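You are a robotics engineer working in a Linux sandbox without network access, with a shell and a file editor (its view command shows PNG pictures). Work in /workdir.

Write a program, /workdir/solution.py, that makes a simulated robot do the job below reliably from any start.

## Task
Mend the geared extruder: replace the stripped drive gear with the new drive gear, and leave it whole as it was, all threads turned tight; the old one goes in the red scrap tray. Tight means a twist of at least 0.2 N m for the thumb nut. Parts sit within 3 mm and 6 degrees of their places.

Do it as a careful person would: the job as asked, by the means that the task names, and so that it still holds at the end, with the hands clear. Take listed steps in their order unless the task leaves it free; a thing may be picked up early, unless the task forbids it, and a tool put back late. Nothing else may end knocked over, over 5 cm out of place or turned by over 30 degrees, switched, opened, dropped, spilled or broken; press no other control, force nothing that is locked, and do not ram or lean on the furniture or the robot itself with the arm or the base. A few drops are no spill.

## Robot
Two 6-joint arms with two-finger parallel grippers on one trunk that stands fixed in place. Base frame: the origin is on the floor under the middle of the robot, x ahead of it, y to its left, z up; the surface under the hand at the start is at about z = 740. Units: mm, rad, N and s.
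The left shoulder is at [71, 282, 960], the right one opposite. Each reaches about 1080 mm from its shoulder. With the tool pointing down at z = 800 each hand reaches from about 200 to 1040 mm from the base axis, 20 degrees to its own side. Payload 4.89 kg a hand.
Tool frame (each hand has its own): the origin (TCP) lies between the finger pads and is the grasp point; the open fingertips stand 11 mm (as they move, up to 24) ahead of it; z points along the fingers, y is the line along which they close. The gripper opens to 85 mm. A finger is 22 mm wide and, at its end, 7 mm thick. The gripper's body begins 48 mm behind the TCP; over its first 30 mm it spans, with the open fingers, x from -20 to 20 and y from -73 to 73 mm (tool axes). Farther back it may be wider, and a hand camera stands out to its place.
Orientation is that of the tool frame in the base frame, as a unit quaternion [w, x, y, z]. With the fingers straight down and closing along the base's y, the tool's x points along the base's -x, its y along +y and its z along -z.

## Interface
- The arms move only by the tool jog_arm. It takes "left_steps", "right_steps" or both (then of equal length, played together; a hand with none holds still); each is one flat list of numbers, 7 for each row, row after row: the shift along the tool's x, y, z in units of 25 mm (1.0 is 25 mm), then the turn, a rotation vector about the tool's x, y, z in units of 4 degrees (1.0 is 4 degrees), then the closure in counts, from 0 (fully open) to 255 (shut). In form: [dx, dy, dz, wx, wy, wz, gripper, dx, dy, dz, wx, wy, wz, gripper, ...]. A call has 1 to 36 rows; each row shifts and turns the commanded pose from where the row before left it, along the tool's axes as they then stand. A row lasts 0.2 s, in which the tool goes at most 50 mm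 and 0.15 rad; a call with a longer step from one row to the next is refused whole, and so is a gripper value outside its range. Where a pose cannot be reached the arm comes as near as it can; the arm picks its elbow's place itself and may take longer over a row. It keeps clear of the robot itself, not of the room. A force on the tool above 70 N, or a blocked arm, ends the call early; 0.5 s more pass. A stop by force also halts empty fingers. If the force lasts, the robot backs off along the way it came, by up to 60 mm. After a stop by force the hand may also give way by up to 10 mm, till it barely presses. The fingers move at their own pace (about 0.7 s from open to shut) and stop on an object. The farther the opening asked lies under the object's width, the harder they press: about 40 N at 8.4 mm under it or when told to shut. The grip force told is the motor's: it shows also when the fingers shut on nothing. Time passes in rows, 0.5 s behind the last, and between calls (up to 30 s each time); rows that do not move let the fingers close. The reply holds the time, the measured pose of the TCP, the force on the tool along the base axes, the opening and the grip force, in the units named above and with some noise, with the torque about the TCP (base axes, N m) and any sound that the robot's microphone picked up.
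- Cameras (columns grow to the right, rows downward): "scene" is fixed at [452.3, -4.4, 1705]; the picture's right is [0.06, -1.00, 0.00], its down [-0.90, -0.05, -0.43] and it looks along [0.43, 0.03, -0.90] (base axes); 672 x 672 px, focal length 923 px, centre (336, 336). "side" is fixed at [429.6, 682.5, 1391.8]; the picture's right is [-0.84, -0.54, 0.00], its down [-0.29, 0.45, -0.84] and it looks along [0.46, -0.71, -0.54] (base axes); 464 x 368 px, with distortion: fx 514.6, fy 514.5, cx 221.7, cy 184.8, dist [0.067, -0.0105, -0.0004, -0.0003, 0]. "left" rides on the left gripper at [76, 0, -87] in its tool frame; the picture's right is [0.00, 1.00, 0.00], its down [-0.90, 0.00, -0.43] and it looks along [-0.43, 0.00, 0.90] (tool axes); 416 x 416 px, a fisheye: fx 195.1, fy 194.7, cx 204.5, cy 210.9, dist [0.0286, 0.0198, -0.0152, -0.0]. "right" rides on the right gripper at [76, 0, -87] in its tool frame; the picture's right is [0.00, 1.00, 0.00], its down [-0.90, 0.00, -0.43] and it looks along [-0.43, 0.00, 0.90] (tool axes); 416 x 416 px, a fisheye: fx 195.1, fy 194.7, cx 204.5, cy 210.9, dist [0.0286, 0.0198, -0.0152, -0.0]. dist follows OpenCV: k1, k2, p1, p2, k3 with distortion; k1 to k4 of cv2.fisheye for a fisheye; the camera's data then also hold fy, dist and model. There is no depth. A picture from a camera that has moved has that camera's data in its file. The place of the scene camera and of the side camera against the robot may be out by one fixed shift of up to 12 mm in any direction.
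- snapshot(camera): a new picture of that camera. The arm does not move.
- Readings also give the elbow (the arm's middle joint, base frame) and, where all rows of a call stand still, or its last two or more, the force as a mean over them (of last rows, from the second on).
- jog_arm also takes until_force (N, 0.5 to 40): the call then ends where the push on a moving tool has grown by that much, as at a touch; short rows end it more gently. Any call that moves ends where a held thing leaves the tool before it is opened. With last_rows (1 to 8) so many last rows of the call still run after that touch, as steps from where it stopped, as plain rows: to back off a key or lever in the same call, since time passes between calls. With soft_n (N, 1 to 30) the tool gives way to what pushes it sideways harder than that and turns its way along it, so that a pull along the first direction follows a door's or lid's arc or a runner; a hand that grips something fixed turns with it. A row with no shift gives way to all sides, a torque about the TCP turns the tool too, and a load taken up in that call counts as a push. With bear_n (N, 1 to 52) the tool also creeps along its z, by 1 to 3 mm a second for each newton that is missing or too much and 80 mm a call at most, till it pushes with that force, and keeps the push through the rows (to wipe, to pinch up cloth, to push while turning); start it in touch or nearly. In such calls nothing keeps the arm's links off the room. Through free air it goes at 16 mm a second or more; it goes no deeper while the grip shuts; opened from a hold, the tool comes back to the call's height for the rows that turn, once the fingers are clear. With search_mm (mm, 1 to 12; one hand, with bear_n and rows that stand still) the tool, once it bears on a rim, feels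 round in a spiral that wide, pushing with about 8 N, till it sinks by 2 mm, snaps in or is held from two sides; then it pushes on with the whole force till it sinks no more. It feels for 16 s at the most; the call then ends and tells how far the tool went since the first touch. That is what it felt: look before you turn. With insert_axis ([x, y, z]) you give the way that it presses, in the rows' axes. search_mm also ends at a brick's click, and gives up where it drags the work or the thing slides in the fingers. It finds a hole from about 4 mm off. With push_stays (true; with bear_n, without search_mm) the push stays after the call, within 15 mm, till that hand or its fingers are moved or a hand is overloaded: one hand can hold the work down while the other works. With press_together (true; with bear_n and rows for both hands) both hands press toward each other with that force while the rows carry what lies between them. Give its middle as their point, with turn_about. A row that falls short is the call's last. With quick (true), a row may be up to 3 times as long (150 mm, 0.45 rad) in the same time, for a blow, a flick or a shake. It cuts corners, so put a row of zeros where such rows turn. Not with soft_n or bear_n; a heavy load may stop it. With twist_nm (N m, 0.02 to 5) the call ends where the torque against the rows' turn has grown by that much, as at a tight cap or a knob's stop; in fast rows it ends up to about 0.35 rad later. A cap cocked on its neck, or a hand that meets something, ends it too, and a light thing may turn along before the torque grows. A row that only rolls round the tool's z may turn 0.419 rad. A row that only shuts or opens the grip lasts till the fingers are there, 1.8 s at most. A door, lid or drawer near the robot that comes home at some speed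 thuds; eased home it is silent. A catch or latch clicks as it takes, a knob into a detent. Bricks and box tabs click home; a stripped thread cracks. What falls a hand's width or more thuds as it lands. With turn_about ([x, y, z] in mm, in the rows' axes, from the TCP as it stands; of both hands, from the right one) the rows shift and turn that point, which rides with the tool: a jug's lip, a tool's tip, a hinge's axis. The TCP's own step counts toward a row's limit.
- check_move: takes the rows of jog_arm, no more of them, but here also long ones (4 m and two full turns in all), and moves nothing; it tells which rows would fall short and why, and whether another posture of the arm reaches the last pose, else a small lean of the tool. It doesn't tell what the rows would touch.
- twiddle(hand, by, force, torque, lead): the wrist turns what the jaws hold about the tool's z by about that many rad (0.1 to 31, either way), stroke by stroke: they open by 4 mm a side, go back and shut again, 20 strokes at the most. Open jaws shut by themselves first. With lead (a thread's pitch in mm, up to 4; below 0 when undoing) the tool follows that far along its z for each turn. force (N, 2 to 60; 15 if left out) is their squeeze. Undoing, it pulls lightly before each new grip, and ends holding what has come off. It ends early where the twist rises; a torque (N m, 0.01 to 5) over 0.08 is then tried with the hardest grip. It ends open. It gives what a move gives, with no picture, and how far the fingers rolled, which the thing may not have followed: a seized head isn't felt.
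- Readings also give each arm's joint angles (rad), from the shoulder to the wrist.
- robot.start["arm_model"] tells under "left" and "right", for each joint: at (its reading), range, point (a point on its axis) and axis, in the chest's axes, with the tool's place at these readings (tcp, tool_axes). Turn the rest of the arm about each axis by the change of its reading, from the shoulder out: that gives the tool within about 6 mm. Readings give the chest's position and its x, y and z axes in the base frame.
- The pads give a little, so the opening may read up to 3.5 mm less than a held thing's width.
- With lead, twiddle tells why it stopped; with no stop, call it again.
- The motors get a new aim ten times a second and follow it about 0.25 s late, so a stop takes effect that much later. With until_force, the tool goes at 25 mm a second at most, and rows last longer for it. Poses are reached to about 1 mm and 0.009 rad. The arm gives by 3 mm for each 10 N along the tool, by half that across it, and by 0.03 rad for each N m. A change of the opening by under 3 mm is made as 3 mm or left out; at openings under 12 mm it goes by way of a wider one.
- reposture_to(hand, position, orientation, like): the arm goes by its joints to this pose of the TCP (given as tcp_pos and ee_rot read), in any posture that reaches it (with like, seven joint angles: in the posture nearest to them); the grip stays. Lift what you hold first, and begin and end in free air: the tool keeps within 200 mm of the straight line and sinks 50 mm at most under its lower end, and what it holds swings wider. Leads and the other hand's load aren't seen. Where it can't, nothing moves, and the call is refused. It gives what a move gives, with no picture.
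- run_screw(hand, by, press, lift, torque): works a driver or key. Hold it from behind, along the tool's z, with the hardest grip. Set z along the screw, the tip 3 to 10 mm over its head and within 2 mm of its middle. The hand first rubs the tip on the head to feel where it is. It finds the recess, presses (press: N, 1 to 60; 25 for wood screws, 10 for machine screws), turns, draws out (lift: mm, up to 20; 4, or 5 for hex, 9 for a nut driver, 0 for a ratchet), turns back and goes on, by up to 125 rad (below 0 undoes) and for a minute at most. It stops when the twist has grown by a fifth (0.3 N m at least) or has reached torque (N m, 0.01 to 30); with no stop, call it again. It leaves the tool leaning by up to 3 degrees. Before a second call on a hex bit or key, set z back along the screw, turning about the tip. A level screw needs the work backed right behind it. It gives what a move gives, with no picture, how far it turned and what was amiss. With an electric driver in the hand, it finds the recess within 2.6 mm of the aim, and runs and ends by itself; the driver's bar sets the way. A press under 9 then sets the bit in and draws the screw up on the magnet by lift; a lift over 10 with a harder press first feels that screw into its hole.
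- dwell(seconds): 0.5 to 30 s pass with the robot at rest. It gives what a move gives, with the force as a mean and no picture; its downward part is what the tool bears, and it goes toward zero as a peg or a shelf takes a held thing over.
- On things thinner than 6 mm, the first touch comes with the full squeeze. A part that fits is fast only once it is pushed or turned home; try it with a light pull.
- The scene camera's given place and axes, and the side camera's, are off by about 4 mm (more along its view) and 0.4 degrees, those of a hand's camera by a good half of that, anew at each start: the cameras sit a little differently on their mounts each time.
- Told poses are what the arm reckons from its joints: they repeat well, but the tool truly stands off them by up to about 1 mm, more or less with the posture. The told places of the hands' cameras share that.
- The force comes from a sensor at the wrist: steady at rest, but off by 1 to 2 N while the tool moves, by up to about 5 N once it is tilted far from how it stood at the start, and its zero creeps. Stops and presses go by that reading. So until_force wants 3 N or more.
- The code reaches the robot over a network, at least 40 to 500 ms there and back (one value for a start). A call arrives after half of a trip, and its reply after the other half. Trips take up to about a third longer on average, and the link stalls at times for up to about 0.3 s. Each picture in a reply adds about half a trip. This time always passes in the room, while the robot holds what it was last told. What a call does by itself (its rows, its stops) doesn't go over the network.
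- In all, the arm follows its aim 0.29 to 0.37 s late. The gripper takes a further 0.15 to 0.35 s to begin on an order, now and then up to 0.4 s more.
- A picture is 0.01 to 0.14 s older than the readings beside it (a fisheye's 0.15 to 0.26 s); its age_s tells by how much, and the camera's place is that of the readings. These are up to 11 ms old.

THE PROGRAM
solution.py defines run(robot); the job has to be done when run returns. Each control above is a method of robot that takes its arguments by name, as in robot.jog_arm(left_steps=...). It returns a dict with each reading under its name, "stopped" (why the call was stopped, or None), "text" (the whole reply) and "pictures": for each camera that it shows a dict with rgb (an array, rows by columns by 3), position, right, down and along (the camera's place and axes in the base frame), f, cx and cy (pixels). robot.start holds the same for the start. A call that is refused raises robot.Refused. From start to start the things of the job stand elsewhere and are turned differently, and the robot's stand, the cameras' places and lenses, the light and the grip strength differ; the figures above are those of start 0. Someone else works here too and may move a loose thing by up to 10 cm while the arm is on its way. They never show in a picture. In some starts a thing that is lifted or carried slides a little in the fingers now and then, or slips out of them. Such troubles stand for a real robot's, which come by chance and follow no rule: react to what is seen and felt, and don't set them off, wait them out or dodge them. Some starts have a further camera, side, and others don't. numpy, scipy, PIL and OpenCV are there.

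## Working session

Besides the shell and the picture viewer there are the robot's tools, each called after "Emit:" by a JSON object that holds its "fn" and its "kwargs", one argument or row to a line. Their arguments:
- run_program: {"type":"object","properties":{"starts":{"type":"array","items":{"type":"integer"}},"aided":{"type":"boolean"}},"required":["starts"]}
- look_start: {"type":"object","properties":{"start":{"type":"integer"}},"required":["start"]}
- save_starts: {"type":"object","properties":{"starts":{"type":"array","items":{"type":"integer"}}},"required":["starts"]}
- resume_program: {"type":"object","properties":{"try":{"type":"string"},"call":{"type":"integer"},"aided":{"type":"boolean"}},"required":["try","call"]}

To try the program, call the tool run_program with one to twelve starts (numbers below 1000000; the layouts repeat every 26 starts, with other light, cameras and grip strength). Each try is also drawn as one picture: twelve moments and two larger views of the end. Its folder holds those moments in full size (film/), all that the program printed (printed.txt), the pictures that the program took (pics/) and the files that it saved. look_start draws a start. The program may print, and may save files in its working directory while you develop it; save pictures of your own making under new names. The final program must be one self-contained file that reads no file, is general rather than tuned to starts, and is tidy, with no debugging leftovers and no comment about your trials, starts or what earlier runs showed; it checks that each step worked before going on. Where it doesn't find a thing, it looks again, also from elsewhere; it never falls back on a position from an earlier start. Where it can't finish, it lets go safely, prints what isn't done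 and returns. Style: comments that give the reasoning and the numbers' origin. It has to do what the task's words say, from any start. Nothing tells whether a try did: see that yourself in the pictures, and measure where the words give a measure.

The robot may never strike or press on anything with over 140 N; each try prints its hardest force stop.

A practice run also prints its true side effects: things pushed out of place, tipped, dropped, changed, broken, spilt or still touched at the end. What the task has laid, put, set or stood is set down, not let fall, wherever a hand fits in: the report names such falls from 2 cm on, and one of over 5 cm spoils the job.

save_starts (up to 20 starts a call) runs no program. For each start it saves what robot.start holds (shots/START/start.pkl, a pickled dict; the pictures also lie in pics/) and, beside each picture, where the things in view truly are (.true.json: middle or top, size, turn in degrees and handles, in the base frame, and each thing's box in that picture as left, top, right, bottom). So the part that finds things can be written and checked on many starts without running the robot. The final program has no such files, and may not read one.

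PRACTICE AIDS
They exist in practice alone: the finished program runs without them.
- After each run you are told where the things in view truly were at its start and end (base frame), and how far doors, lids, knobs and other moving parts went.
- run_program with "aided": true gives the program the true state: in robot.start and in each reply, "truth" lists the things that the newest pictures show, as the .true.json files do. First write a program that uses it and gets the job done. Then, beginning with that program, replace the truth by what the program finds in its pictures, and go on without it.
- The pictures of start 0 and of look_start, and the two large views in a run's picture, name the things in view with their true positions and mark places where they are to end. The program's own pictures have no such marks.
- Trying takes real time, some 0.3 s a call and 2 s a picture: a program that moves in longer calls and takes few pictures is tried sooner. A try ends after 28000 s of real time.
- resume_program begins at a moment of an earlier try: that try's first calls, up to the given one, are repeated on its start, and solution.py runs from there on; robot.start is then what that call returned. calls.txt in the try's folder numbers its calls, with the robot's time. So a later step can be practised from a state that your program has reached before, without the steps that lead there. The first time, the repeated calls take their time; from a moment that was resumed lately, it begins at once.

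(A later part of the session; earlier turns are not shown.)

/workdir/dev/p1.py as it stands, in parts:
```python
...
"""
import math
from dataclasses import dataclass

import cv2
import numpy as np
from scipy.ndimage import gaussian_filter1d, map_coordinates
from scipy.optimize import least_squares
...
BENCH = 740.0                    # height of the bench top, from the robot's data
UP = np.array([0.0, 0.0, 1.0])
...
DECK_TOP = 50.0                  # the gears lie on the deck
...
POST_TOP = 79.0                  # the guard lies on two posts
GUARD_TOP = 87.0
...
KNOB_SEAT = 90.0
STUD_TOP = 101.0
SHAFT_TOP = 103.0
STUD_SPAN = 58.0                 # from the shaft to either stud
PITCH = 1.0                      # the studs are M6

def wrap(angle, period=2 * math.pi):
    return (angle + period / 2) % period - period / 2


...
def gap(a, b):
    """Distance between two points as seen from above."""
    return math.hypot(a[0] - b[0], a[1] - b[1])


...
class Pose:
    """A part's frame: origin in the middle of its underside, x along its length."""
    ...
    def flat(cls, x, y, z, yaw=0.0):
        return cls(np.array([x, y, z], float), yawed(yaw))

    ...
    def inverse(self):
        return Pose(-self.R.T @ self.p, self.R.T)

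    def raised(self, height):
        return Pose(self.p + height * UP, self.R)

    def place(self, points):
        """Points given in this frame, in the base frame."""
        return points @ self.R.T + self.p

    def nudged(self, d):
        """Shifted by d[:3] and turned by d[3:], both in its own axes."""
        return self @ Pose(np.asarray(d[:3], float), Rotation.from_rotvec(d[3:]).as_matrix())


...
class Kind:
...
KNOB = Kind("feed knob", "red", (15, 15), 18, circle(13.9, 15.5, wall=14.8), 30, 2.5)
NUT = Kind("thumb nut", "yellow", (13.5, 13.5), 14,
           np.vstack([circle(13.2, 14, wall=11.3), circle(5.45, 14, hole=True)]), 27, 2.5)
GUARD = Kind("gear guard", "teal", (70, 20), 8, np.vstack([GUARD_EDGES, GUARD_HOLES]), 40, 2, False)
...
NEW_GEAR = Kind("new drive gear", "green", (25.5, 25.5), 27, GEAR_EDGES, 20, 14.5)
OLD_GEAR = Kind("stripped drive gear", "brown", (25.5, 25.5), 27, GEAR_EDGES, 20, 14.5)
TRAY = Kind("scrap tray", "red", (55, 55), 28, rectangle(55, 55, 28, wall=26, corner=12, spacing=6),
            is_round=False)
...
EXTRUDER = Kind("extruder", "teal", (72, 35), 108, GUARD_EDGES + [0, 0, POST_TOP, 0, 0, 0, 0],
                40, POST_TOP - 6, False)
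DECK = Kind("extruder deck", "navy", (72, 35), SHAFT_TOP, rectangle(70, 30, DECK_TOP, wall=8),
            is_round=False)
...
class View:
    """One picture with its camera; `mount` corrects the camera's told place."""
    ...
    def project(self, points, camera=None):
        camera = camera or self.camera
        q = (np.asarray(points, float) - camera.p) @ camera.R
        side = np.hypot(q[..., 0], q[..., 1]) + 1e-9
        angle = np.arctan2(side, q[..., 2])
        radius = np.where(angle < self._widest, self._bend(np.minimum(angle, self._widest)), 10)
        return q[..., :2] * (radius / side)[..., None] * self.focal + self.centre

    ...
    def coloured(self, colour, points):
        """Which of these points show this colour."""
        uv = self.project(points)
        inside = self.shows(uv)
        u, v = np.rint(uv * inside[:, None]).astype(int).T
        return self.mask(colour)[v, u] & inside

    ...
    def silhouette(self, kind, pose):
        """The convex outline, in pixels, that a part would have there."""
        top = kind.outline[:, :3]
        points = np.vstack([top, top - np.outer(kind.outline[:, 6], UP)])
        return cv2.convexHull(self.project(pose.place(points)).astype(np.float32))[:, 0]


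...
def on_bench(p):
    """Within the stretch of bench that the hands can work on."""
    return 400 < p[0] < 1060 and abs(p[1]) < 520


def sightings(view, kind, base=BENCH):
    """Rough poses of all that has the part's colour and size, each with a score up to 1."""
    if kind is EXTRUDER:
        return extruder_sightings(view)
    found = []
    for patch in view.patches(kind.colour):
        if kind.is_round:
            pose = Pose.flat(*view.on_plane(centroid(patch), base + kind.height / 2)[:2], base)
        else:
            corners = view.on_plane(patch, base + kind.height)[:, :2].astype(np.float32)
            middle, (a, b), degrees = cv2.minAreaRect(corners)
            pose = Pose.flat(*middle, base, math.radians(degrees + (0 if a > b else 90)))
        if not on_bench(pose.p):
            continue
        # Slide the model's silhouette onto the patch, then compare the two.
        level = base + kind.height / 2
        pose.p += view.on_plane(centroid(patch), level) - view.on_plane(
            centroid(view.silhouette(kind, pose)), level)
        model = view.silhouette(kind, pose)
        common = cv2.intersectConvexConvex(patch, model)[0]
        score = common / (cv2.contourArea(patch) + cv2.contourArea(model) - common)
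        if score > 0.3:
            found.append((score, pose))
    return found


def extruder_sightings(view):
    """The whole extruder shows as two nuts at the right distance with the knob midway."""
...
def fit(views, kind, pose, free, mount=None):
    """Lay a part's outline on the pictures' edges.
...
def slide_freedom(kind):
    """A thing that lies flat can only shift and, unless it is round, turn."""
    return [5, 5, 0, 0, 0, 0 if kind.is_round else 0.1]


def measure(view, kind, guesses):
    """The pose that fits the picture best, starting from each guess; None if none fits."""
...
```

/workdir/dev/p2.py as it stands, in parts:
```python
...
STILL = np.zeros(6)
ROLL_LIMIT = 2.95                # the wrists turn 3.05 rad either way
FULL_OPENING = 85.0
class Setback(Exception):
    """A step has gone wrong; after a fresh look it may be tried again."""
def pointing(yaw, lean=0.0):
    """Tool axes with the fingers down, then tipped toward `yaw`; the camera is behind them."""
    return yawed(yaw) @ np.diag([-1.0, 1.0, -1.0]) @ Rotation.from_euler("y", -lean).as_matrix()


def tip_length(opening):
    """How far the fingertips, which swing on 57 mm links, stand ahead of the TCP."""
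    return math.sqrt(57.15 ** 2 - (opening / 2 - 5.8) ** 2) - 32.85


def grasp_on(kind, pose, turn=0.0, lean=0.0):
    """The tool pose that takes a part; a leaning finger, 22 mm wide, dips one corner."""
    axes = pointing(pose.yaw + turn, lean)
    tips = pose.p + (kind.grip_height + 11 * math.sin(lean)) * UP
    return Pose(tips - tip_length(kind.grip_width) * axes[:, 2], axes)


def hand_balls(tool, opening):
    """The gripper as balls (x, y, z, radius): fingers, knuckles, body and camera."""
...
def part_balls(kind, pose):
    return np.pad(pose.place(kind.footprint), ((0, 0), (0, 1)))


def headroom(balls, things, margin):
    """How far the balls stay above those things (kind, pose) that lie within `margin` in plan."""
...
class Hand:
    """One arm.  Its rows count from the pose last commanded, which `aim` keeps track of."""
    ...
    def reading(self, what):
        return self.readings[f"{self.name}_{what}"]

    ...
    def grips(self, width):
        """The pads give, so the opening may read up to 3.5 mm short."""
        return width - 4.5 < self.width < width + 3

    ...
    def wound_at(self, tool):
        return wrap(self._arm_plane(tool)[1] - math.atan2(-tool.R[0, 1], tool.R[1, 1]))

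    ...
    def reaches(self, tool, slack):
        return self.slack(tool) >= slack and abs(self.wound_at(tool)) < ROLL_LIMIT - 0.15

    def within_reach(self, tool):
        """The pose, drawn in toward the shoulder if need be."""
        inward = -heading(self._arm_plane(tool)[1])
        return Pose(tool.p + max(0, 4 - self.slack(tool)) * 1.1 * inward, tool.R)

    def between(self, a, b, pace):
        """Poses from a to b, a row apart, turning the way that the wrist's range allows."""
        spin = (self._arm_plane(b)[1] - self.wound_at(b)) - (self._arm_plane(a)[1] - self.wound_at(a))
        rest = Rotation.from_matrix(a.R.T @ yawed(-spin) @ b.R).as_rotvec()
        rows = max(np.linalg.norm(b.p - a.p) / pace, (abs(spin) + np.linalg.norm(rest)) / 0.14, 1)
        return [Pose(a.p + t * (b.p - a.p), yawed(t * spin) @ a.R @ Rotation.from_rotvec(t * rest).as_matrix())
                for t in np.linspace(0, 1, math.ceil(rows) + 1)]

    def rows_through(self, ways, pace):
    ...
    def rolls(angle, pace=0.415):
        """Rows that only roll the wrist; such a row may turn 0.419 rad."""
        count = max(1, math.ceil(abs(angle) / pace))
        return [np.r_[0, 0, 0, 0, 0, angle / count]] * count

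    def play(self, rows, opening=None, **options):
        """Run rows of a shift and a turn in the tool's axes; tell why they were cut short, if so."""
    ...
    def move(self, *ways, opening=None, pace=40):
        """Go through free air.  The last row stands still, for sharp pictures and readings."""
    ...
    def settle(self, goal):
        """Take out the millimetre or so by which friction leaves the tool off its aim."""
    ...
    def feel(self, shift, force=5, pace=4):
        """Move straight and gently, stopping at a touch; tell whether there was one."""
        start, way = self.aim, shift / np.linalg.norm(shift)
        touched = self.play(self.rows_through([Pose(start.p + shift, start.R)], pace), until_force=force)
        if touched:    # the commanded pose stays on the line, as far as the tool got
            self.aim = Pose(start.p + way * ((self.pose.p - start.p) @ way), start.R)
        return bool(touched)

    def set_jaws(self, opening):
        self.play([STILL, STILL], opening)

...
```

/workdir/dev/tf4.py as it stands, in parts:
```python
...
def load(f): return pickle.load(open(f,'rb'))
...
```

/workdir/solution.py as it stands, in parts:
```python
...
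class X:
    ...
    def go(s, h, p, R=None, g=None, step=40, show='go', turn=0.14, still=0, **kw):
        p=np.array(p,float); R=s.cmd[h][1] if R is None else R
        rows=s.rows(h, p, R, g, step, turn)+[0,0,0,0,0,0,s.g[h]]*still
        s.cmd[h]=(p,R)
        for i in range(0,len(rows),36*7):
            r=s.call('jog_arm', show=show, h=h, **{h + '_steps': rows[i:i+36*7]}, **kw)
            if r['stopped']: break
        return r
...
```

```bash
cd /workdir; cat > dev/p3.py <<'EOF'


# -------------------------------------------------------------------- the job

LEANS = np.radians([0, 10, 20, 30])    # a lean outward gains some 4 mm of reach a degree
SPARE_OPENING = 20.0                   # open jaws stand this much wider than the part
NUT_RUN = 6.4                          # a nut's travel from tight to free, 6 mm of thread and its start
KNOB_RUN = 5.0                         # the knob's bore grips over about this length

# Both arms reach here with room to lean, and the bench's edge is still a hand away.
SITE = np.array([575.0, 20.0])
# Room to keep free: on the bench, the lanes at either end of the extruder in which the
# steadying hand's camera hangs; above it, that hand and its wrist.
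LANES = Kind("lanes", "", (330, 38), 30, None, is_round=False)
BERTH = Kind("berth", "", (80, 150), 260, None, is_round=False)

BENCH_GRID = np.array([[x, y, BENCH, 0] for x in range(400, 1100, 10) for y in range(-520, 521, 10)])


@dataclass(eq=False)
class Part:
    kind: Kind
    seat: Pose = None        # its place in `Job.frame`, turned as the hand is that works on it
    pin_top: float = 0.0     # height of what it is slid over
    on_pin: float = None     # its height above the seat, while it is on the extruder
    pose: Pose = None        # where it lies on the bench; None if it does not, or is lost


class Job:
    def __init__(self, robot):
        self.robot = robot
        readings = dict(robot.start)
        self.left, self.right = self.hands = [Hand(robot, name, readings) for name in ("left", "right")]
        self.holder = None               # the hand that steadies the extruder
        self.home = None                 # where the extruder stood
        self.bare = np.zeros(len(BENCH_GRID), bool)    # the cells that were seen to be bench

        # The right hand works on the guard and the gears with its camera turned to its own side.
        self.extruder, self.tray = Part(EXTRUDER), Part(TRAY)
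        self.new_gear = Part(NEW_GEAR, Pose.flat(0, 0, DECK_TOP, math.pi / 2), SHAFT_TOP)
        self.old_gear = Part(OLD_GEAR, self.new_gear.seat, SHAFT_TOP, 0.0)
        self.guard = Part(GUARD, Pose.flat(0, 0, POST_TOP, math.pi / 2), SHAFT_TOP, 0.0)
        self.knob = Part(KNOB, Pose.flat(0, 0, KNOB_SEAT), SHAFT_TOP, 0.0)
        self.left_nut, self.right_nut = (Part(NUT, Pose.flat(0, y, GUARD_TOP), STUD_TOP, 0.0)
                                         for y in (STUD_SPAN, -STUD_SPAN))
        self.parts = [self.extruder, self.tray, self.new_gear, self.old_gear, self.guard, self.knob,
                      self.left_nut, self.right_nut]

    # ---- where things are

    @property
    def frame(self):
        """The extruder's pose with y along its length, pointing to the robot's left."""
        pose = self.extruder.pose
        return Pose.flat(*pose.p, wrap(pose.yaw + math.pi / 2, math.pi))

    def where(self, part):
        if part.on_pin is None or self.extruder.pose is None:
            return part.pose
        return (self.frame @ part.seat).raised(part.on_pin)

    def other(self, hand):
        return self.right if hand is self.left else self.left

    def berth(self, hand):
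        return BERTH, self.frame @ Pose.flat(0, hand.side * 225, 0)

    def things(self, *but):
        """What stands on the bench, as (kind, pose)."""
        things = [(part.kind, part.pose) for part in self.parts if part.pose and part not in but]
        return things + [self.berth(self.holder)] if self.holder and self.holder not in but else things

    # ---- looking

    def take_in(self, view):
        """Learn from any picture where there is bench, and whether something has been moved."""
        self.bare |= view.coloured("bench", BENCH_GRID[:, :3])
        for part in self.parts:
            if part.pose and part is not self.extruder:
                score, pose = self.sight(view, part)
                if score > 0.75 and gap(pose.p, part.pose.p) > 30:
                    part.pose = pose
        return view

    def look(self, camera):
        mount = {hand.name: hand.mount for hand in self.hands}.get(camera, STILL)
        return self.take_in(View(self.robot.snapshot(camera=camera)["pictures"][camera], mount))

    def appearance(self, part):
        return DECK if part is self.extruder and self.guard.on_pin is None else part.kind

    def sight(self, view, part):
        """The best rough pose of a part in a picture, with its score; (0, None) if there is none."""
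        kind = self.appearance(part)
        whole = None not in (self.knob.on_pin, self.left_nut.on_pin, self.right_nut.on_pin)
        found = extruder_sightings(view) if kind is EXTRUDER and whole else sightings(view, kind)
        twins = [view.silhouette(other.kind, self.where(other)) for other in self.parts
                 if other is not part and other.kind.colour == kind.colour and self.where(other)
                 and other is not self.extruder and part is not self.extruder]
        best = 0, None
        for score, pose in found:
            u, v = view.project(pose.p + kind.height / 2 * UP)
            taken = any(cv2.pointPolygonTest(twin, (u, v), True) > -3 for twin in twins)
            # Nothing is moved by more than 10 cm; the rest allows for a rough sighting.
            if score > best[0] and not taken and (part.pose is None or gap(pose.p, part.pose.p) < 135):
                # A picture does not tell one end from the other, nor a round part's turn.
                known = part.pose.yaw if part.pose else 0.0
                yaw = known if kind.is_round else known + wrap(pose.yaw - known, math.pi)
                best = score, Pose.flat(*pose.p, yaw)
        return best

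    def observe(self, view, part):
        """Bring a part's pose up to date from a close picture; tell whether it is now exact."""
        if part.on_pin is not None:
            part = self.extruder
        kind = self.appearance(part)
        rough = self.sight(view, part)[1]
        exact = measure(view, kind, [part.pose, rough] if rough else [part.pose])
        # The deck's edges give a millimetre or two, so the guard's last measure is worth more.
        if kind is DECK and (self.holder or exact and gap(exact.p, part.pose.p) < 4):
            return True
        if not (exact or rough):
            part.pose = None
            raise Setback(f"the {part.kind.name} is not where it was")
        part.pose = exact or rough
        return exact is not None

    def seen_on_pin(self, view, part):
        """The height above its seat at which the picture shows a part; None if it is not there."""
        seat = self.frame @ part.seat
        shares = {height: view.coloured(part.kind.colour, seat.raised(height).place(part.kind.face)).mean()
                  for height in np.arange(0, part.pin_top - part.seat.p[2], 2.0)}
        height = max(shares, key=shares.get)
        return height if shares[height] > 0.55 else None

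    def wider_views(self):
        """Pictures of the bench from one place after another."""
        for camera in ("scene", "side"):
            if camera in self.robot.start["pictures"]:
                yield self.look(camera)
        for hand in self.hands:
            for x, y, yaw in ((560, 150, 0), (780, 220, -0.8), (720, -40, 0.8), (780, -20, 0)):
                self.travel(hand, Pose(np.array([x, hand.side * y, 960.0]), pointing(hand.side * yaw)), 85)
                yield self.look(hand.name)
            self.rest(hand)

    def find(self, part):
        """Look for a part whose place is not known, first on its own pin."""
        if part.seat and self.home:
            hand = self.left if part in (self.knob, self.left_nut) else self.right
            self.travel(hand, Pose(self.frame.p + 170 * UP, pointing(0)), FULL_OPENING)
            part.on_pin = self.seen_on_pin(self.look(hand.name), part)
            self.rest(hand)
            if part.on_pin is not None:
                return
        best = 0, None
        for view in self.wider_views():
            best = max(best, self.sight(view, part), key=lambda sighting: sighting[0])
            if best[0] > 0.65:
                break
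        for hand in self.hands:
            self.rest(hand)
        if best[0] < 0.45:
            raise Setback(f"the {part.kind.name} is nowhere to be seen")
        part.pose = best[1]

    def find_missing(self):
        for part in self.parts:
            if part.pose is None and part.on_pin is None:
                self.find(part)

    def survey(self):
        views = [self.take_in(View(picture)) for picture in self.robot.start["pictures"].values()]
        for part in (self.extruder, self.tray, self.new_gear):
            score, pose = max((self.sight(view, part) for view in views), key=lambda sighting: sighting[0])
            if part.pose is None and score > 0.55:
                part.pose = pose
        for hand in self.hands:
            self.rest(hand)
        self.find_missing()

    def calibrate(self, hand):
        """Find how the camera truly sits, by looking at the guard from three sides of the tool's axis."""
        self.rest(self.other(hand))
        first = math.copysign(1.5, -hand.aim.R[0, 1])    # the side that the hand faces already
        views = []
        for yaw, height in ((first, 150), (0, 210), (-first, 150)):
            self.travel(hand, Pose(self.extruder.pose.p + height * UP, pointing(yaw)), FULL_OPENING)
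            views.append(self.look(hand.name))
            if len(views) == 1:
                self.observe(views[0], self.extruder)
                continue
            pose, quality, mount = fit(views, EXTRUDER, self.extruder.pose, slide_freedom(EXTRUDER), hand.mount)
            if quality < 0.4:
                raise Setback("the pictures of the guard do not agree")
            self.extruder.pose, hand.mount = pose, mount

    # ---- choosing grasps and places

    def best_way(self, hand, kind, pose, things, leans=LEANS):
        """The least turn and lean with which a hand takes a part there: (cost, turn, lean) or None.

        The camera stays on the robot's side, away from the sheet that stands behind the things.
        """
        turns = np.radians(np.arange(-90, 91, 15)) - pose.yaw if kind.is_round else (0, math.pi)
        for way in sorted((abs(turn) + 6 * lean, turn, lean) for turn in turns for lean in leans):
            tool = grasp_on(kind, pose, *way[1:])
            if (hand.reaches(tool, 15 if kind.is_round else 3)
                    and headroom(hand_balls(tool, kind.grip_width + SPARE_OPENING), things, 8) > 5):
                return way
        return None

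    def best_hand(self, part, pose):
        ways = [(self.best_way(hand, part.kind, pose, self.things(part)), hand) for hand in self.hands]
        ways = [(way, hand) for way, hand in ways if way]
        if not ways:
            raise Setback(f"neither hand can get at the {part.kind.name}")
        way, hand = min(ways, key=lambda option: option[0][0])
        return hand, way[1:]

    def handy(self, hand, part, pose):
        """Whether a hand can take a part there upright while the other steadies the extruder."""
        things = self.things(part, self.holder) + [self.berth(self.other(hand))]
        return self.best_way(hand, part.kind, pose, things, [0]) is not None

    @staticmethod
    def spots_round(point, yaw, reach):
        steps = np.arange(-reach, reach + 1, 15)
        for dx, dy in sorted(itertools.product(steps, steps), key=lambda d: math.hypot(*d)):
            yield Pose.flat(point[0] + dx, point[1] + dy, BENCH, yaw)

    def is_free(self, kind, spot, things):
        """Clear of the known things by more than their places are in doubt, and seen to be bench."""
        return (on_bench(spot.p) and headroom(part_balls(kind, spot), things, 28) == math.inf
                and headroom(BENCH_GRID[~self.bare], [(kind, spot)], 15) == math.inf)

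    # ---- moving about

    def travel(self, hand, goal, opening=None):
        """Go straight toward a pose, as low as is safe, and stop above it if it lies lower than that."""
        if opening is not None:
            hand.opening = opening
        things = self.things(hand)
        ways = hand.between(hand.aim, goal, 30)
        heights = []
        for way in ways:
            balls = hand.balls(way)
            # 38 mm clears a tray or gear that has been moved unseen.
            room = min(headroom(balls, things, 25) - 12, (balls[:, 2] - balls[:, 3]).min() - BENCH - 38)
            heights.append(way.p[2] + max(0, -room))
        # Rise a step early, come down a step late, and do not dip on the way.
        path = maximum_filter1d(heights, 3)
        path = np.minimum(np.maximum.accumulate(path), np.maximum.accumulate(path[::-1])[::-1])
        ways = [way.raised(z - way.p[2]) for way, z in zip([*ways, goal], [*path, heights[-1]])]
        hand.move(*map(hand.within_reach, ways), pace=30 if hand.load else 45)

    def rest(self, hand):
        """Wait at the hand's own side, out of the other arm's way and of the scene camera's view."""
        goal = Pose(np.array([540.0, hand.side * 380.0, 960.0]), pointing(0))
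        if gap(hand.aim.p, goal.p) > 20:
            self.travel(hand, goal)

    def withdraw(self, hand):
        """Open the jaws a little and go straight up."""
        hand.load = None
        hand.set_jaws(min(FULL_OPENING, max(hand.opening, hand.width + 14)))
        self.travel(hand, hand.aim)

    def steady(self, hand):
        """Hold the extruder by the end of its deck, leaning 55 degrees to leave room above."""
        if self.holder is hand:
            return
        self.let_go()
        self.rest(self.other(hand))
        for _ in range(3):
            self.travel(hand, self.frame @ Pose(np.array([0, hand.side * 40, 165.0]), pointing(0)), FULL_OPENING)
            if self.observe(self.look(hand.name), self.extruder):
                break
        grasp = self.frame @ Pose(np.array([0, hand.side * 50, DECK_TOP - 5]),
                                  pointing(-hand.side * math.pi / 2, math.radians(55)))
        self.travel(hand, grasp.nudged([0, 0, -85, 0, 0, 0]))
        self.holder = hand
        if hand.feel(grasp.p - hand.pose.p, force=8, pace=5):
            raise Setback("the steadying hand met something")
        hand.set_jaws(0)
        if not hand.grips(60):
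            raise Setback("the steadying hand missed the deck")
        hand.play(hand.rows_through([hand.aim.raised(-2)], 2))    # about 8 N against the knob's pull

    def let_go(self):
        hand, self.holder = self.holder, None
        if hand:
            hand.play(hand.rows_through([hand.aim.raised(2)], 2))
            hand.set_jaws(FULL_OPENING)
            hand.move(hand.aim.nudged([0, 0, -85, 0, 0, 0]))

    # ---- taking and putting down

    def reach_for(self, hand, part, way=None, leans=LEANS):
        """Look at a part from just above, and bring the open fingers round it."""
        if part.on_pin is not None:
            way = way or (0, 0)
        for _ in range(4):
            before = self.where(part)
            chosen = way or self.best_way(hand, part.kind, before, self.things(part), leans)
            if not chosen:
                raise Setback(f"the {hand.name} hand cannot get at the {part.kind.name}")
            turn, lean = chosen[-2:]
            self.travel(hand, grasp_on(part.kind, before, turn, lean).raised(40),
                        part.kind.grip_width + SPARE_OPENING)
            if self.observe(self.look(hand.name), part) and gap(self.where(part).p, before.p) < 12:
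                break
        else:
            raise Setback(f"the {part.kind.name} cannot be made out")
        grasp = grasp_on(part.kind, self.where(part), turn, lean)
        hand.settle(hand.within_reach(grasp.raised(hand.pose.p[2] - grasp.p[2])))
        if hand.feel(grasp.p - hand.pose.p, force=6, pace=5) and hand.pose.p[2] > grasp.p[2] + 3:
            raise Setback(f"the fingers met something above the {part.kind.name}")
        if part.on_pin is not None:
            hand.settle(grasp)

    def grip(self, hand, part):
        hand.set_jaws(0)
        if not hand.grips(part.kind.grip_width):
            raise Setback(f"the fingers missed the {part.kind.name}")
        tool, pose = hand.pose, self.where(part)
        if part is not self.extruder:    # which way the others point does not matter
            pose = Pose.flat(*pose.p, math.atan2(-tool.R[0, 1], tool.R[1, 1]))
        hand.hold = tool.inverse() @ pose
        hand.hold.p[1] = 0               # the jaws have centred it

    def take(self, hand, part, way=None, leans=LEANS):
        """Take a part from the bench, or off the extruder."""
        self.reach_for(hand, part, way, leans)
        if part.on_pin is not None and part.kind is NUT:
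            self.unscrew(hand, part)
        else:
            self.grip(hand, part)
            if part.on_pin is not None:
                self.draw_off(hand, part)
        hand.load, part.pose, part.on_pin = part, None, None
        self.travel(hand, hand.aim)

    def draw_off(self, hand, part):
        """Pull a part straight up off its pin."""
        hand.load = part
        if part is self.knob:
            # A push fit: the arms give some 15 mm before it lets go, so pull on regardless.
            hand.play(hand.rows_through([hand.aim.raised(28)], 2.5) + [STILL] * 2)
            caught = abs(hand.reading("wrist_force")[2]) > 6
        else:
            caught = hand.feel((part.pin_top - part.seat.p[2] - part.on_pin + 4) * UP, force=12, pace=5)
        if caught:
            hand.load = None
            hand.feel(-25 * UP, force=12 if part is self.knob else 6)
            raise Setback(f"the {part.kind.name} does not come off")

    def lay_down(self, hand, spot):
        """Lower the load till it is borne, and only then let go."""
        part, tool = hand.load, spot @ hand.hold.inverse()
        self.travel(hand, tool)
        touched = hand.feel(tool.raised(-8).p - hand.pose.p)
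        if not touched or hand.pose.p[2] > tool.p[2] + 16:
            raise Setback(f"the {part.kind.name} finds no footing there")
        part.pose = spot
        self.withdraw(hand)

    def park(self, hand, taker):
        """Lay the load beside the extruder, where `taker` can take it later."""
        part = hand.load
        things = self.things() + [(LANES, self.extruder.pose)]
        yaw = math.pi / 2 if part is self.guard else 0.0
        for spot in self.spots_round((self.frame @ Pose.flat(85, taker.side * 130, 0)).p, yaw, 300):
            tool = spot @ hand.hold.inverse()
            if (self.is_free(part.kind, spot, things) and hand.reaches(tool, 20)
                    and headroom(hand_balls(tool, part.kind.grip_width + SPARE_OPENING), self.things(), 15) > 5
                    and self.handy(taker, part, spot)):
                return self.lay_down(hand, spot)
        raise Setback(f"there is no room for the {part.kind.name}")

    def bring_near(self, hand, part):
        """See that a loose part lies where this hand can take it upright."""
        if part.pose and not self.handy(hand, part, part.pose):
            self.let_go()
            giver, _ = self.best_hand(part, part.pose)
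            self.rest(self.other(giver))
            self.take(giver, part)
            self.park(giver, hand)

    # ---- threads and push fit

    def stroke(self, hand, nut, sense, opening, pace=0.415, **options):
        """Turn a nut through the wrist's whole range; `sense` is 1 to screw it down, -1 up."""
        level = hand.pose.p[2] - grasp_on(NUT, self.where(nut)).p[2]
        hand.play([STILL, np.r_[0, 0, level, 0, 0, 0]] + hand.rolls(-sense * ROLL_LIMIT - hand.wound),
                  NUT.grip_width + 8)
        start = hand.wound
        angle = sense * ROLL_LIMIT - start
        # The arm's give takes up the thread's advance: going ahead by all of it makes only 3 N.
        ahead = np.r_[0, 0, angle / (2 * math.pi) * PITCH, 0, 0, 0]
        stopped = hand.play([STILL, ahead] + hand.rolls(angle, pace) + [STILL], opening, **options)
        if not hand.grips(NUT.grip_width):
            nut.on_pin = None
            raise Setback("the thumb nut is not between the fingers")
        nut.on_pin = float(np.clip(nut.on_pin - (hand.wound - start) / (2 * math.pi) * PITCH, 0, NUT_RUN))
        return stopped

    def unwind(self, hand):
        hand.play(hand.rolls(hand.wound_at(Pose(hand.aim.p, pointing(0))) - hand.wound))

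    def unscrew(self, hand, nut):
        """Undo a nut till a light pull lifts it off."""
        for _ in range(12):
            if nut.on_pin >= NUT_RUN:
                self.grip(hand, nut)
                hand.hold.p[0] = 0       # it has been turning about the tool's axis
                hand.load = nut
                if not hand.feel(14 * UP, force=6):
                    return self.unwind(hand)
                hand.load = None
            self.stroke(hand, nut, -1, 0)
        raise Setback("the thumb nut does not come off its thread")

    def tighten(self, hand):
        """Tighten in small steps with the full grip; tell whether the nut took the twist.

        0.2 N m is asked and the sensor is good to 0.03, so the aim is 0.32, at 0.7 N m a radian.
        """
        hand.play([STILL] + hand.rolls(-hand.wound), NUT.grip_width + 8)
        hand.set_jaws(0)
        idle, twists = hand.reading("moment")[2], []
        while len(twists) < 18:
            hand.play(hand.rolls(0.07) + [STILL] * 2)
            twists.append(abs(hand.reading("moment")[2] - idle))
            if len(twists) > 1 and np.mean(twists[-2:]) > 0.31:
                return True
        return np.mean(twists[-4:]) > 0.24    # a weak grip slips short of the aim

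    def screw_down(self, hand, nut):
        """Run a nut down with a light grip, which slips before the thread is harmed; then tighten it."""
        self.reach_for(hand, nut)
        for _ in range(12):
            pace = 0.415 if nut.on_pin > 1.2 else 0.2
            if self.stroke(hand, nut, 1, NUT.grip_width - 2, pace, twist_nm=0.1) and self.tighten(hand):
                break
        else:
            raise Setback("the thumb nut does not get tight")
        if nut.on_pin > 1.3:
            raise Setback("the thumb nut binds before it reaches the guard")
        nut.on_pin = 0.0
        self.withdraw(hand)
        self.unwind(hand)

    def press_knob(self, hand):
        """Press the knob home with the shut fingertips, which cannot slide as a grip would."""
        tool = self.frame @ self.knob.seat @ Pose((KNOB.height + tip_length(0)) * UP, pointing(0))
        hand.set_jaws(0)
        hand.settle(tool.raised(14))
        if not hand.feel(-18 * UP):
            raise Setback("the feed knob is not on the shaft")
        hand.play([STILL] * 8, bear_n=50)    # a push fit takes up to 45 N
        hand.move(tool.raised(4))
        hand.feel(-8 * UP, force=4, pace=2)
        if hand.pose.p[2] > tool.p[2] + 1.8:
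            raise Setback("the feed knob has not gone home")
        self.knob.on_pin = 0.0
        self.travel(hand, hand.aim)

    # ---- putting parts on

    def check_hold(self, hand, view):
        """See whether the load has slid in the fingers.  The guard shows well enough to allow for it."""
        kind, expected = hand.load.kind, hand.pose @ hand.hold
        if kind is GUARD:
            pose, quality, _ = fit([view], kind, expected, [4, 0.5, 3, 0, 0.08, 0.02])
            if quality < 0.5 or pose.R[2, 2] < math.cos(0.05):
                raise Setback("the gear guard has slid in the fingers")
            hand.hold = hand.pose.inverse() @ pose
        else:
            pose, quality, _ = fit([view], kind, expected, [4, 0.5, 0, 0, 0, 0])
            if quality < 0.15 or gap(pose.p, expected.p) > 2.5:
                raise Setback(f"the {kind.name} has slid in the fingers")

    def wiggle(self, hand, angle):
        """Turn to and fro under a light push, till teeth mesh or holes meet their studs."""
        for turn in (angle, -2 * angle, angle):
            if hand.play(hand.rolls(turn, angle / 5), bear_n=6, twist_nm=0.3):
                return

    def slide_on(self, hand, part, rest):
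        """Lower the load over its pin till it lies `rest` above its seat."""
        entry = part.pin_top - part.seat.p[2]
        self.travel(hand, (self.frame @ part.seat).raised(entry) @ hand.hold.inverse())
        view = self.look(hand.name)
        self.observe(view, self.extruder)
        self.check_hold(hand, view)
        tool = self.frame @ part.seat @ hand.hold.inverse()
        hand.move(tool.raised(entry + 5), pace=15)
        hand.settle(tool.raised(entry + 5))
        for attempt in range(5):
            hand.feel((tool.p[2] + rest - 6 - hand.pose.p[2]) * UP, force=6, pace=3)
            height = hand.pose.p[2] - tool.p[2]
            if height < rest + 4:        # what stops a part on its way leaves it 8 mm high or more
                part.on_pin = rest
                return self.withdraw(hand)
            if height > entry - 4 and attempt % 2 == 0:
                hand.play([STILL] * 2, bear_n=8, search_mm=5)
            else:
                self.wiggle(hand, 0.05 if part is self.guard else 0.2)    # a tooth spans 0.26 rad
        raise Setback(f"the {part.kind.name} does not go on")

    # ---- the steps

    def carry_extruder_to(self, hand, spot):
        self.lay_down(hand, spot)
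        if not self.observe(self.look(hand.name), self.extruder) or gap(self.extruder.pose.p, spot.p) > 20:
            raise Setback("the extruder does not stand where it was put")

    def fetch_extruder(self):
        """Bring the extruder to the site, lengthwise between the hands."""
        hand, _ = self.best_hand(self.extruder, self.extruder.pose)
        self.reach_for(hand, self.extruder)
        self.home = self.home or self.extruder.pose
        yaw = math.copysign(math.pi / 2, self.extruder.pose.yaw)
        things = self.things(self.extruder)
        site = next((spot for spot in self.spots_round(SITE, yaw, 150) if self.is_free(LANES, spot, things)), None)
        if site is None:
            raise Setback("there is no free stretch of bench to work on")
        self.grip(hand, self.extruder)
        hand.load, self.extruder.pose = self.extruder, None
        self.carry_extruder_to(hand, site)

    def return_extruder(self):
        self.let_go()
        for hand in self.hands:
            self.rest(hand)
        self.look("scene")               # something may have been put in its place meanwhile
        things = self.things(self.extruder)
        home = next((spot for spot in self.spots_round(self.home.p, self.home.yaw, 30)
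                     if headroom(part_balls(EXTRUDER, spot), things, 3) == math.inf), self.home)
        hand, way = self.best_hand(self.extruder, home)
        self.take(hand, self.extruder, way)
        self.carry_extruder_to(hand, home)
        self.rest(hand)

    def remove(self, hand, part):
        if part.on_pin is not None:
            self.steady(self.other(hand))
            self.take(hand, part)
            self.park(hand, hand)

    def tray_way(self, hand, leans):
        spot = Pose.flat(*self.tray.pose.p[:2], BENCH + TRAY_FLOOR)
        way = self.best_way(hand, OLD_GEAR, spot, self.things(self.tray, self.old_gear), leans)
        if way is None:
            raise Setback("the scrap tray is out of reach")
        return Pose.flat(*spot.p, way[1]), way[2]

    def scrap_old_gear(self, hand):
        """Lay the old gear flat in the tray; it is taken with the lean that the tray's distance asks."""
        gear = self.old_gear
        if not (gear.pose and gap(gear.pose.p, self.tray.pose.p) < 35):
            self.bring_near(hand, gear)
            self.steady(self.other(hand))
            lean = self.tray_way(hand, LEANS)[1]
            self.take(hand, gear, None if gear.on_pin is None else (0, lean), [lean])
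            # The load hides what is right under it, so the tray is first measured from beside it.
            for aside in (110, 0):
                tool = self.tray_way(hand, [lean])[0] @ Pose.flat(0, hand.side * aside, 50) @ hand.hold.inverse()
                self.travel(hand, tool)
                if not self.observe(self.look(hand.name), self.tray):
                    raise Setback("the scrap tray cannot be made out")
            self.lay_down(hand, self.tray_way(hand, [lean])[0])
            if self.look(hand.name).coloured("brown", gear.pose.place(OLD_GEAR.face)).mean() < 0.3:
                gear.pose = None
                raise Setback("the stripped drive gear is not seen in the tray")

    def install(self, hand, part):
        self.bring_near(hand, part)
        self.steady(self.other(hand))
        self.take(hand, part, leans=[0])
        self.slide_on(hand, part, {NUT: NUT_RUN, KNOB: KNOB_RUN}.get(part.kind, 0.0))
        if part.kind is NUT:
            self.screw_down(hand, part)
        elif part is self.knob:
            self.press_knob(hand)
        if self.seen_on_pin(self.look(hand.name), part) is None:
            part.on_pin = None
            raise Setback(f"the {part.kind.name} is not seen in its place")

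    def steps(self):
        """A hand cannot work at the end where the other holds, so each takes the nut on its own side."""
        left, right = self.hands
        return [
            ("find the extruder, the new gear and the tray", self.survey),
            ("bring the extruder near", self.fetch_extruder),
            ("check the left camera", partial(self.calibrate, left)),
            ("check the right camera", partial(self.calibrate, right)),
            ("lay the new gear ready", partial(self.bring_near, right, self.new_gear)),
            ("pull off the knob", partial(self.remove, left, self.knob)),
            ("undo the left nut", partial(self.remove, left, self.left_nut)),
            ("undo the right nut", partial(self.remove, right, self.right_nut)),
            ("lift off the guard", partial(self.remove, right, self.guard)),
            ("lay the old gear in the tray", partial(self.scrap_old_gear, right)),
            ("fit the new gear", partial(self.install, right, self.new_gear)),
            ("fit the guard", partial(self.install, right, self.guard)),
            ("tighten the right nut", partial(self.install, right, self.right_nut)),
            ("tighten the left nut", partial(self.install, left, self.left_nut)),
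            ("press on the knob", partial(self.install, left, self.knob)),
            ("put the extruder back", self.return_extruder),
        ]

    def clear_hands(self):
        """Set down whatever is held, and bring both hands to rest."""
        for hand in self.hands:
            if hand.load is self.extruder:
                here = hand.pose @ hand.hold
                spots = self.spots_round(here.p, here.yaw, 150)
                self.lay_down(hand, next((spot for spot in spots if self.is_free(EXTRUDER, spot, self.things())),
                                         Pose.flat(*here.p[:2], BENCH, here.yaw)))
            elif hand.load:
                self.park(hand, hand)
            elif hand is not self.holder:
                self.withdraw(hand)
        self.let_go()
        for hand in self.hands:
            self.rest(hand)


def attempt(job, name, step, tries=5):
    """Do a step; after a setback, clear the hands, look for what is lost, and try it again."""
    for count in range(tries):
        try:
            if count:
                job.clear_hands()
                job.find_missing()
            step()
            return True
        except (Setback, job.robot.Refused) as trouble:
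            print(f"Trying to {name}: {trouble}.")
    return False


def run(robot):
    job = Job(robot)
    steps = job.steps()
    for done, (name, step) in enumerate(steps):
        if not attempt(job, name, step):
            with suppress(Setback, robot.Refused):
                job.clear_hands()
            print("Not done: " + "; ".join(name for name, _ in steps[done:]) + ".")
            return
    print("The new gear is in, the extruder is whole and in its place, and the old gear is in the tray.")
EOF
python - <<'EOF'
s=open('/workdir/dev/p1.py').read()
s=s.replace('''import math
from dataclasses import dataclass
''','''import itertools
import math
from contextlib import suppress
from dataclasses import dataclass
from functools import partial
''').replace("import gaussian_filter1d, map_coordinates","import gaussian_filter1d, map_coordinates, maximum_filter1d")
s=s.replace('''PITCH = 1.0 ''','''TRAY_FLOOR = 4.0
PITCH = 1.0 ''')
s=s.replace('''    if kind is EXTRUDER:
        return extruder_sightings(view)
    found = []
    for patch''','''    found = []
    for patch''')
open('/workdir/dev/p1.py','w').write(s)
EOF
cat > dev/dbg.py <<'EOF'


# ===== DEV WRAPPER =====
import pickle as _pk, time as _tm, inspect as _in
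_run = run
class _Spy:
    def __init__(s, r):
        s.r = r; s.start = r.start; s.Refused = r.Refused; s.f = open('log.txt', 'w'); s.n = 0; s.rec = open('rec.pkl', 'wb'); s.t0 = _tm.time()
        _pk.dump(('start', None, r.start), s.rec)
    def w(s, *a): print(*a, file=s.f, flush=True)
    def who(s):
        return '<'.join([f.function for f in _in.stack(0)[2:8] if f.function not in ('play', 'attempt', 'run', '<module>', '<lambda>')][:3])
    def jog_arm(s, **k):
        s.n += 1
        try: r = s.r.jog_arm(**k)
        except Exception as e: s.w(s.n, 'REFUSED', e); raise
        _pk.dump(('jog', k, r), s.rec); s.rec.flush()
        h = 'left' if 'left_steps' in k else 'right'; o = 'right' if h == 'left' else 'left'
        hand = [x for x in _J[0].hands if x.name == h][0]
        q = r[h + '_ee_rot']; R = Rotation.from_quat([*q[1:], q[0]]).as_matrix(); p = np.array(r[h + '_tcp_pos'])
        extra = [l for l in r['text'].split('\n') if l and not l.startswith(('left_', 'right_', 'chest', 'time_s', 'left joints allow', 'right joints allow'))]
        extra = ' | '.join(extra).replace('the commanded pose now lies on the row\'s line, as far along as the tool got', '').replace('the force on the tool changed by as much as was asked', 'TOUCH').replace('the commanded pose is now the measured one', '')
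        f = lambda v: ','.join('%.1f' % x for x in v)
        s.w(s.n, 't%.0f' % r['time_s'], h[0], s.who(), 'r%d' % (len(k[h + '_steps']) // 7), f(p), 'y%.0f' % math.degrees(math.atan2(-R[0, 1], R[1, 1])), 'e', f(p - hand.aim.p), f(np.degrees(Rotation.from_matrix(R @ hand.aim.R.T).as_rotvec())),
            'F', f(r[h + '_wrist_force']), 'Mz%.2f' % r[h + '_moment'][2], 'w%.1f/%.0f' % (r[h + '_gripper_width'], r[h + '_gripper_force']), 'oF', f(r[o + '_wrist_force']), extra)
        return r
    def snapshot(s, **k):
        s.n += 1; r = s.r.snapshot(**k); _pk.dump(('snap', k, r), s.rec); s.rec.flush()
        T = ' '.join('%s(%s y%d t%d)' % (t['name'].split()[-1 if 'drive' not in t['name'] else 0], ','.join('%d' % x for x in t['centre']), t['yaw'], t['tilt']) for t in r.get('truth') or [] if 'centre' in t and t['name'] not in ('leaflet',))
        s.w(s.n, 'SNAP', k['camera'], s.who(), 'real%.0f' % (_tm.time() - s.t0), T)
        return r
_J = []
def run(robot):
    import builtins
    spy = _Spy(robot)
    g = globals(); init = Job.__init__; ofit = fit; oatt = attempt
    def init2(self, r): init(self, r); _J.append(self)
    Job.__init__ = init2
    def fit2(views, kind, pose, free, mount=None):
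        p, q, m = ofit(views, kind, pose, free, mount)
        spy.w('     fit', kind.name, np.round(p.p, 1), 'y%.1f' % math.degrees(p.yaw), 'tilt%.1f' % math.degrees(math.acos(min(1, p.R[2, 2]))), 'd', np.round(p.p - pose.p, 1), 'q%.2f' % q, '' if mount is None else (np.round(m[:3], 1), np.round(np.degrees(m[3:]), 2)))
        return p, q, m
    def att2(job, name, step, **k):
        spy.w('=====', name)
        if name == g.get('STOP_AT'): raise SystemExit
        return oatt(job, name, step, **k)
    def pr(*a, **k):
        if 'file' not in k: spy.w('!!!!!', *a)
        builtins.print(*a, **k)
    g['fit'] = fit2; g['attempt'] = att2; g['print'] = pr
    try: _run(spy)
    except SystemExit: pass
EOF
cat > dev/build.sh <<'EOF'
#!/bin/bash
cd /workdir
cat dev/p1.py dev/p2.py dev/p3.py > dev/final.py
if [ "$1" = final ]; then cp dev/final.py solution.py; else cat dev/final.py dev/dbg.py > solution.py; [ -n "$2" ] && echo "STOP_AT='$2'" >> solution.py; fi
python -m pyflakes dev/final.py 2>/dev/null; python -c "import ast;ast.parse(open('solution.py').read())"; wc -l dev/final.py
EOF
chmod +x dev/build.sh; cp solution.py dev/explore_last.py; dev/build.sh
```

```text
1242 dev/final.py
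```

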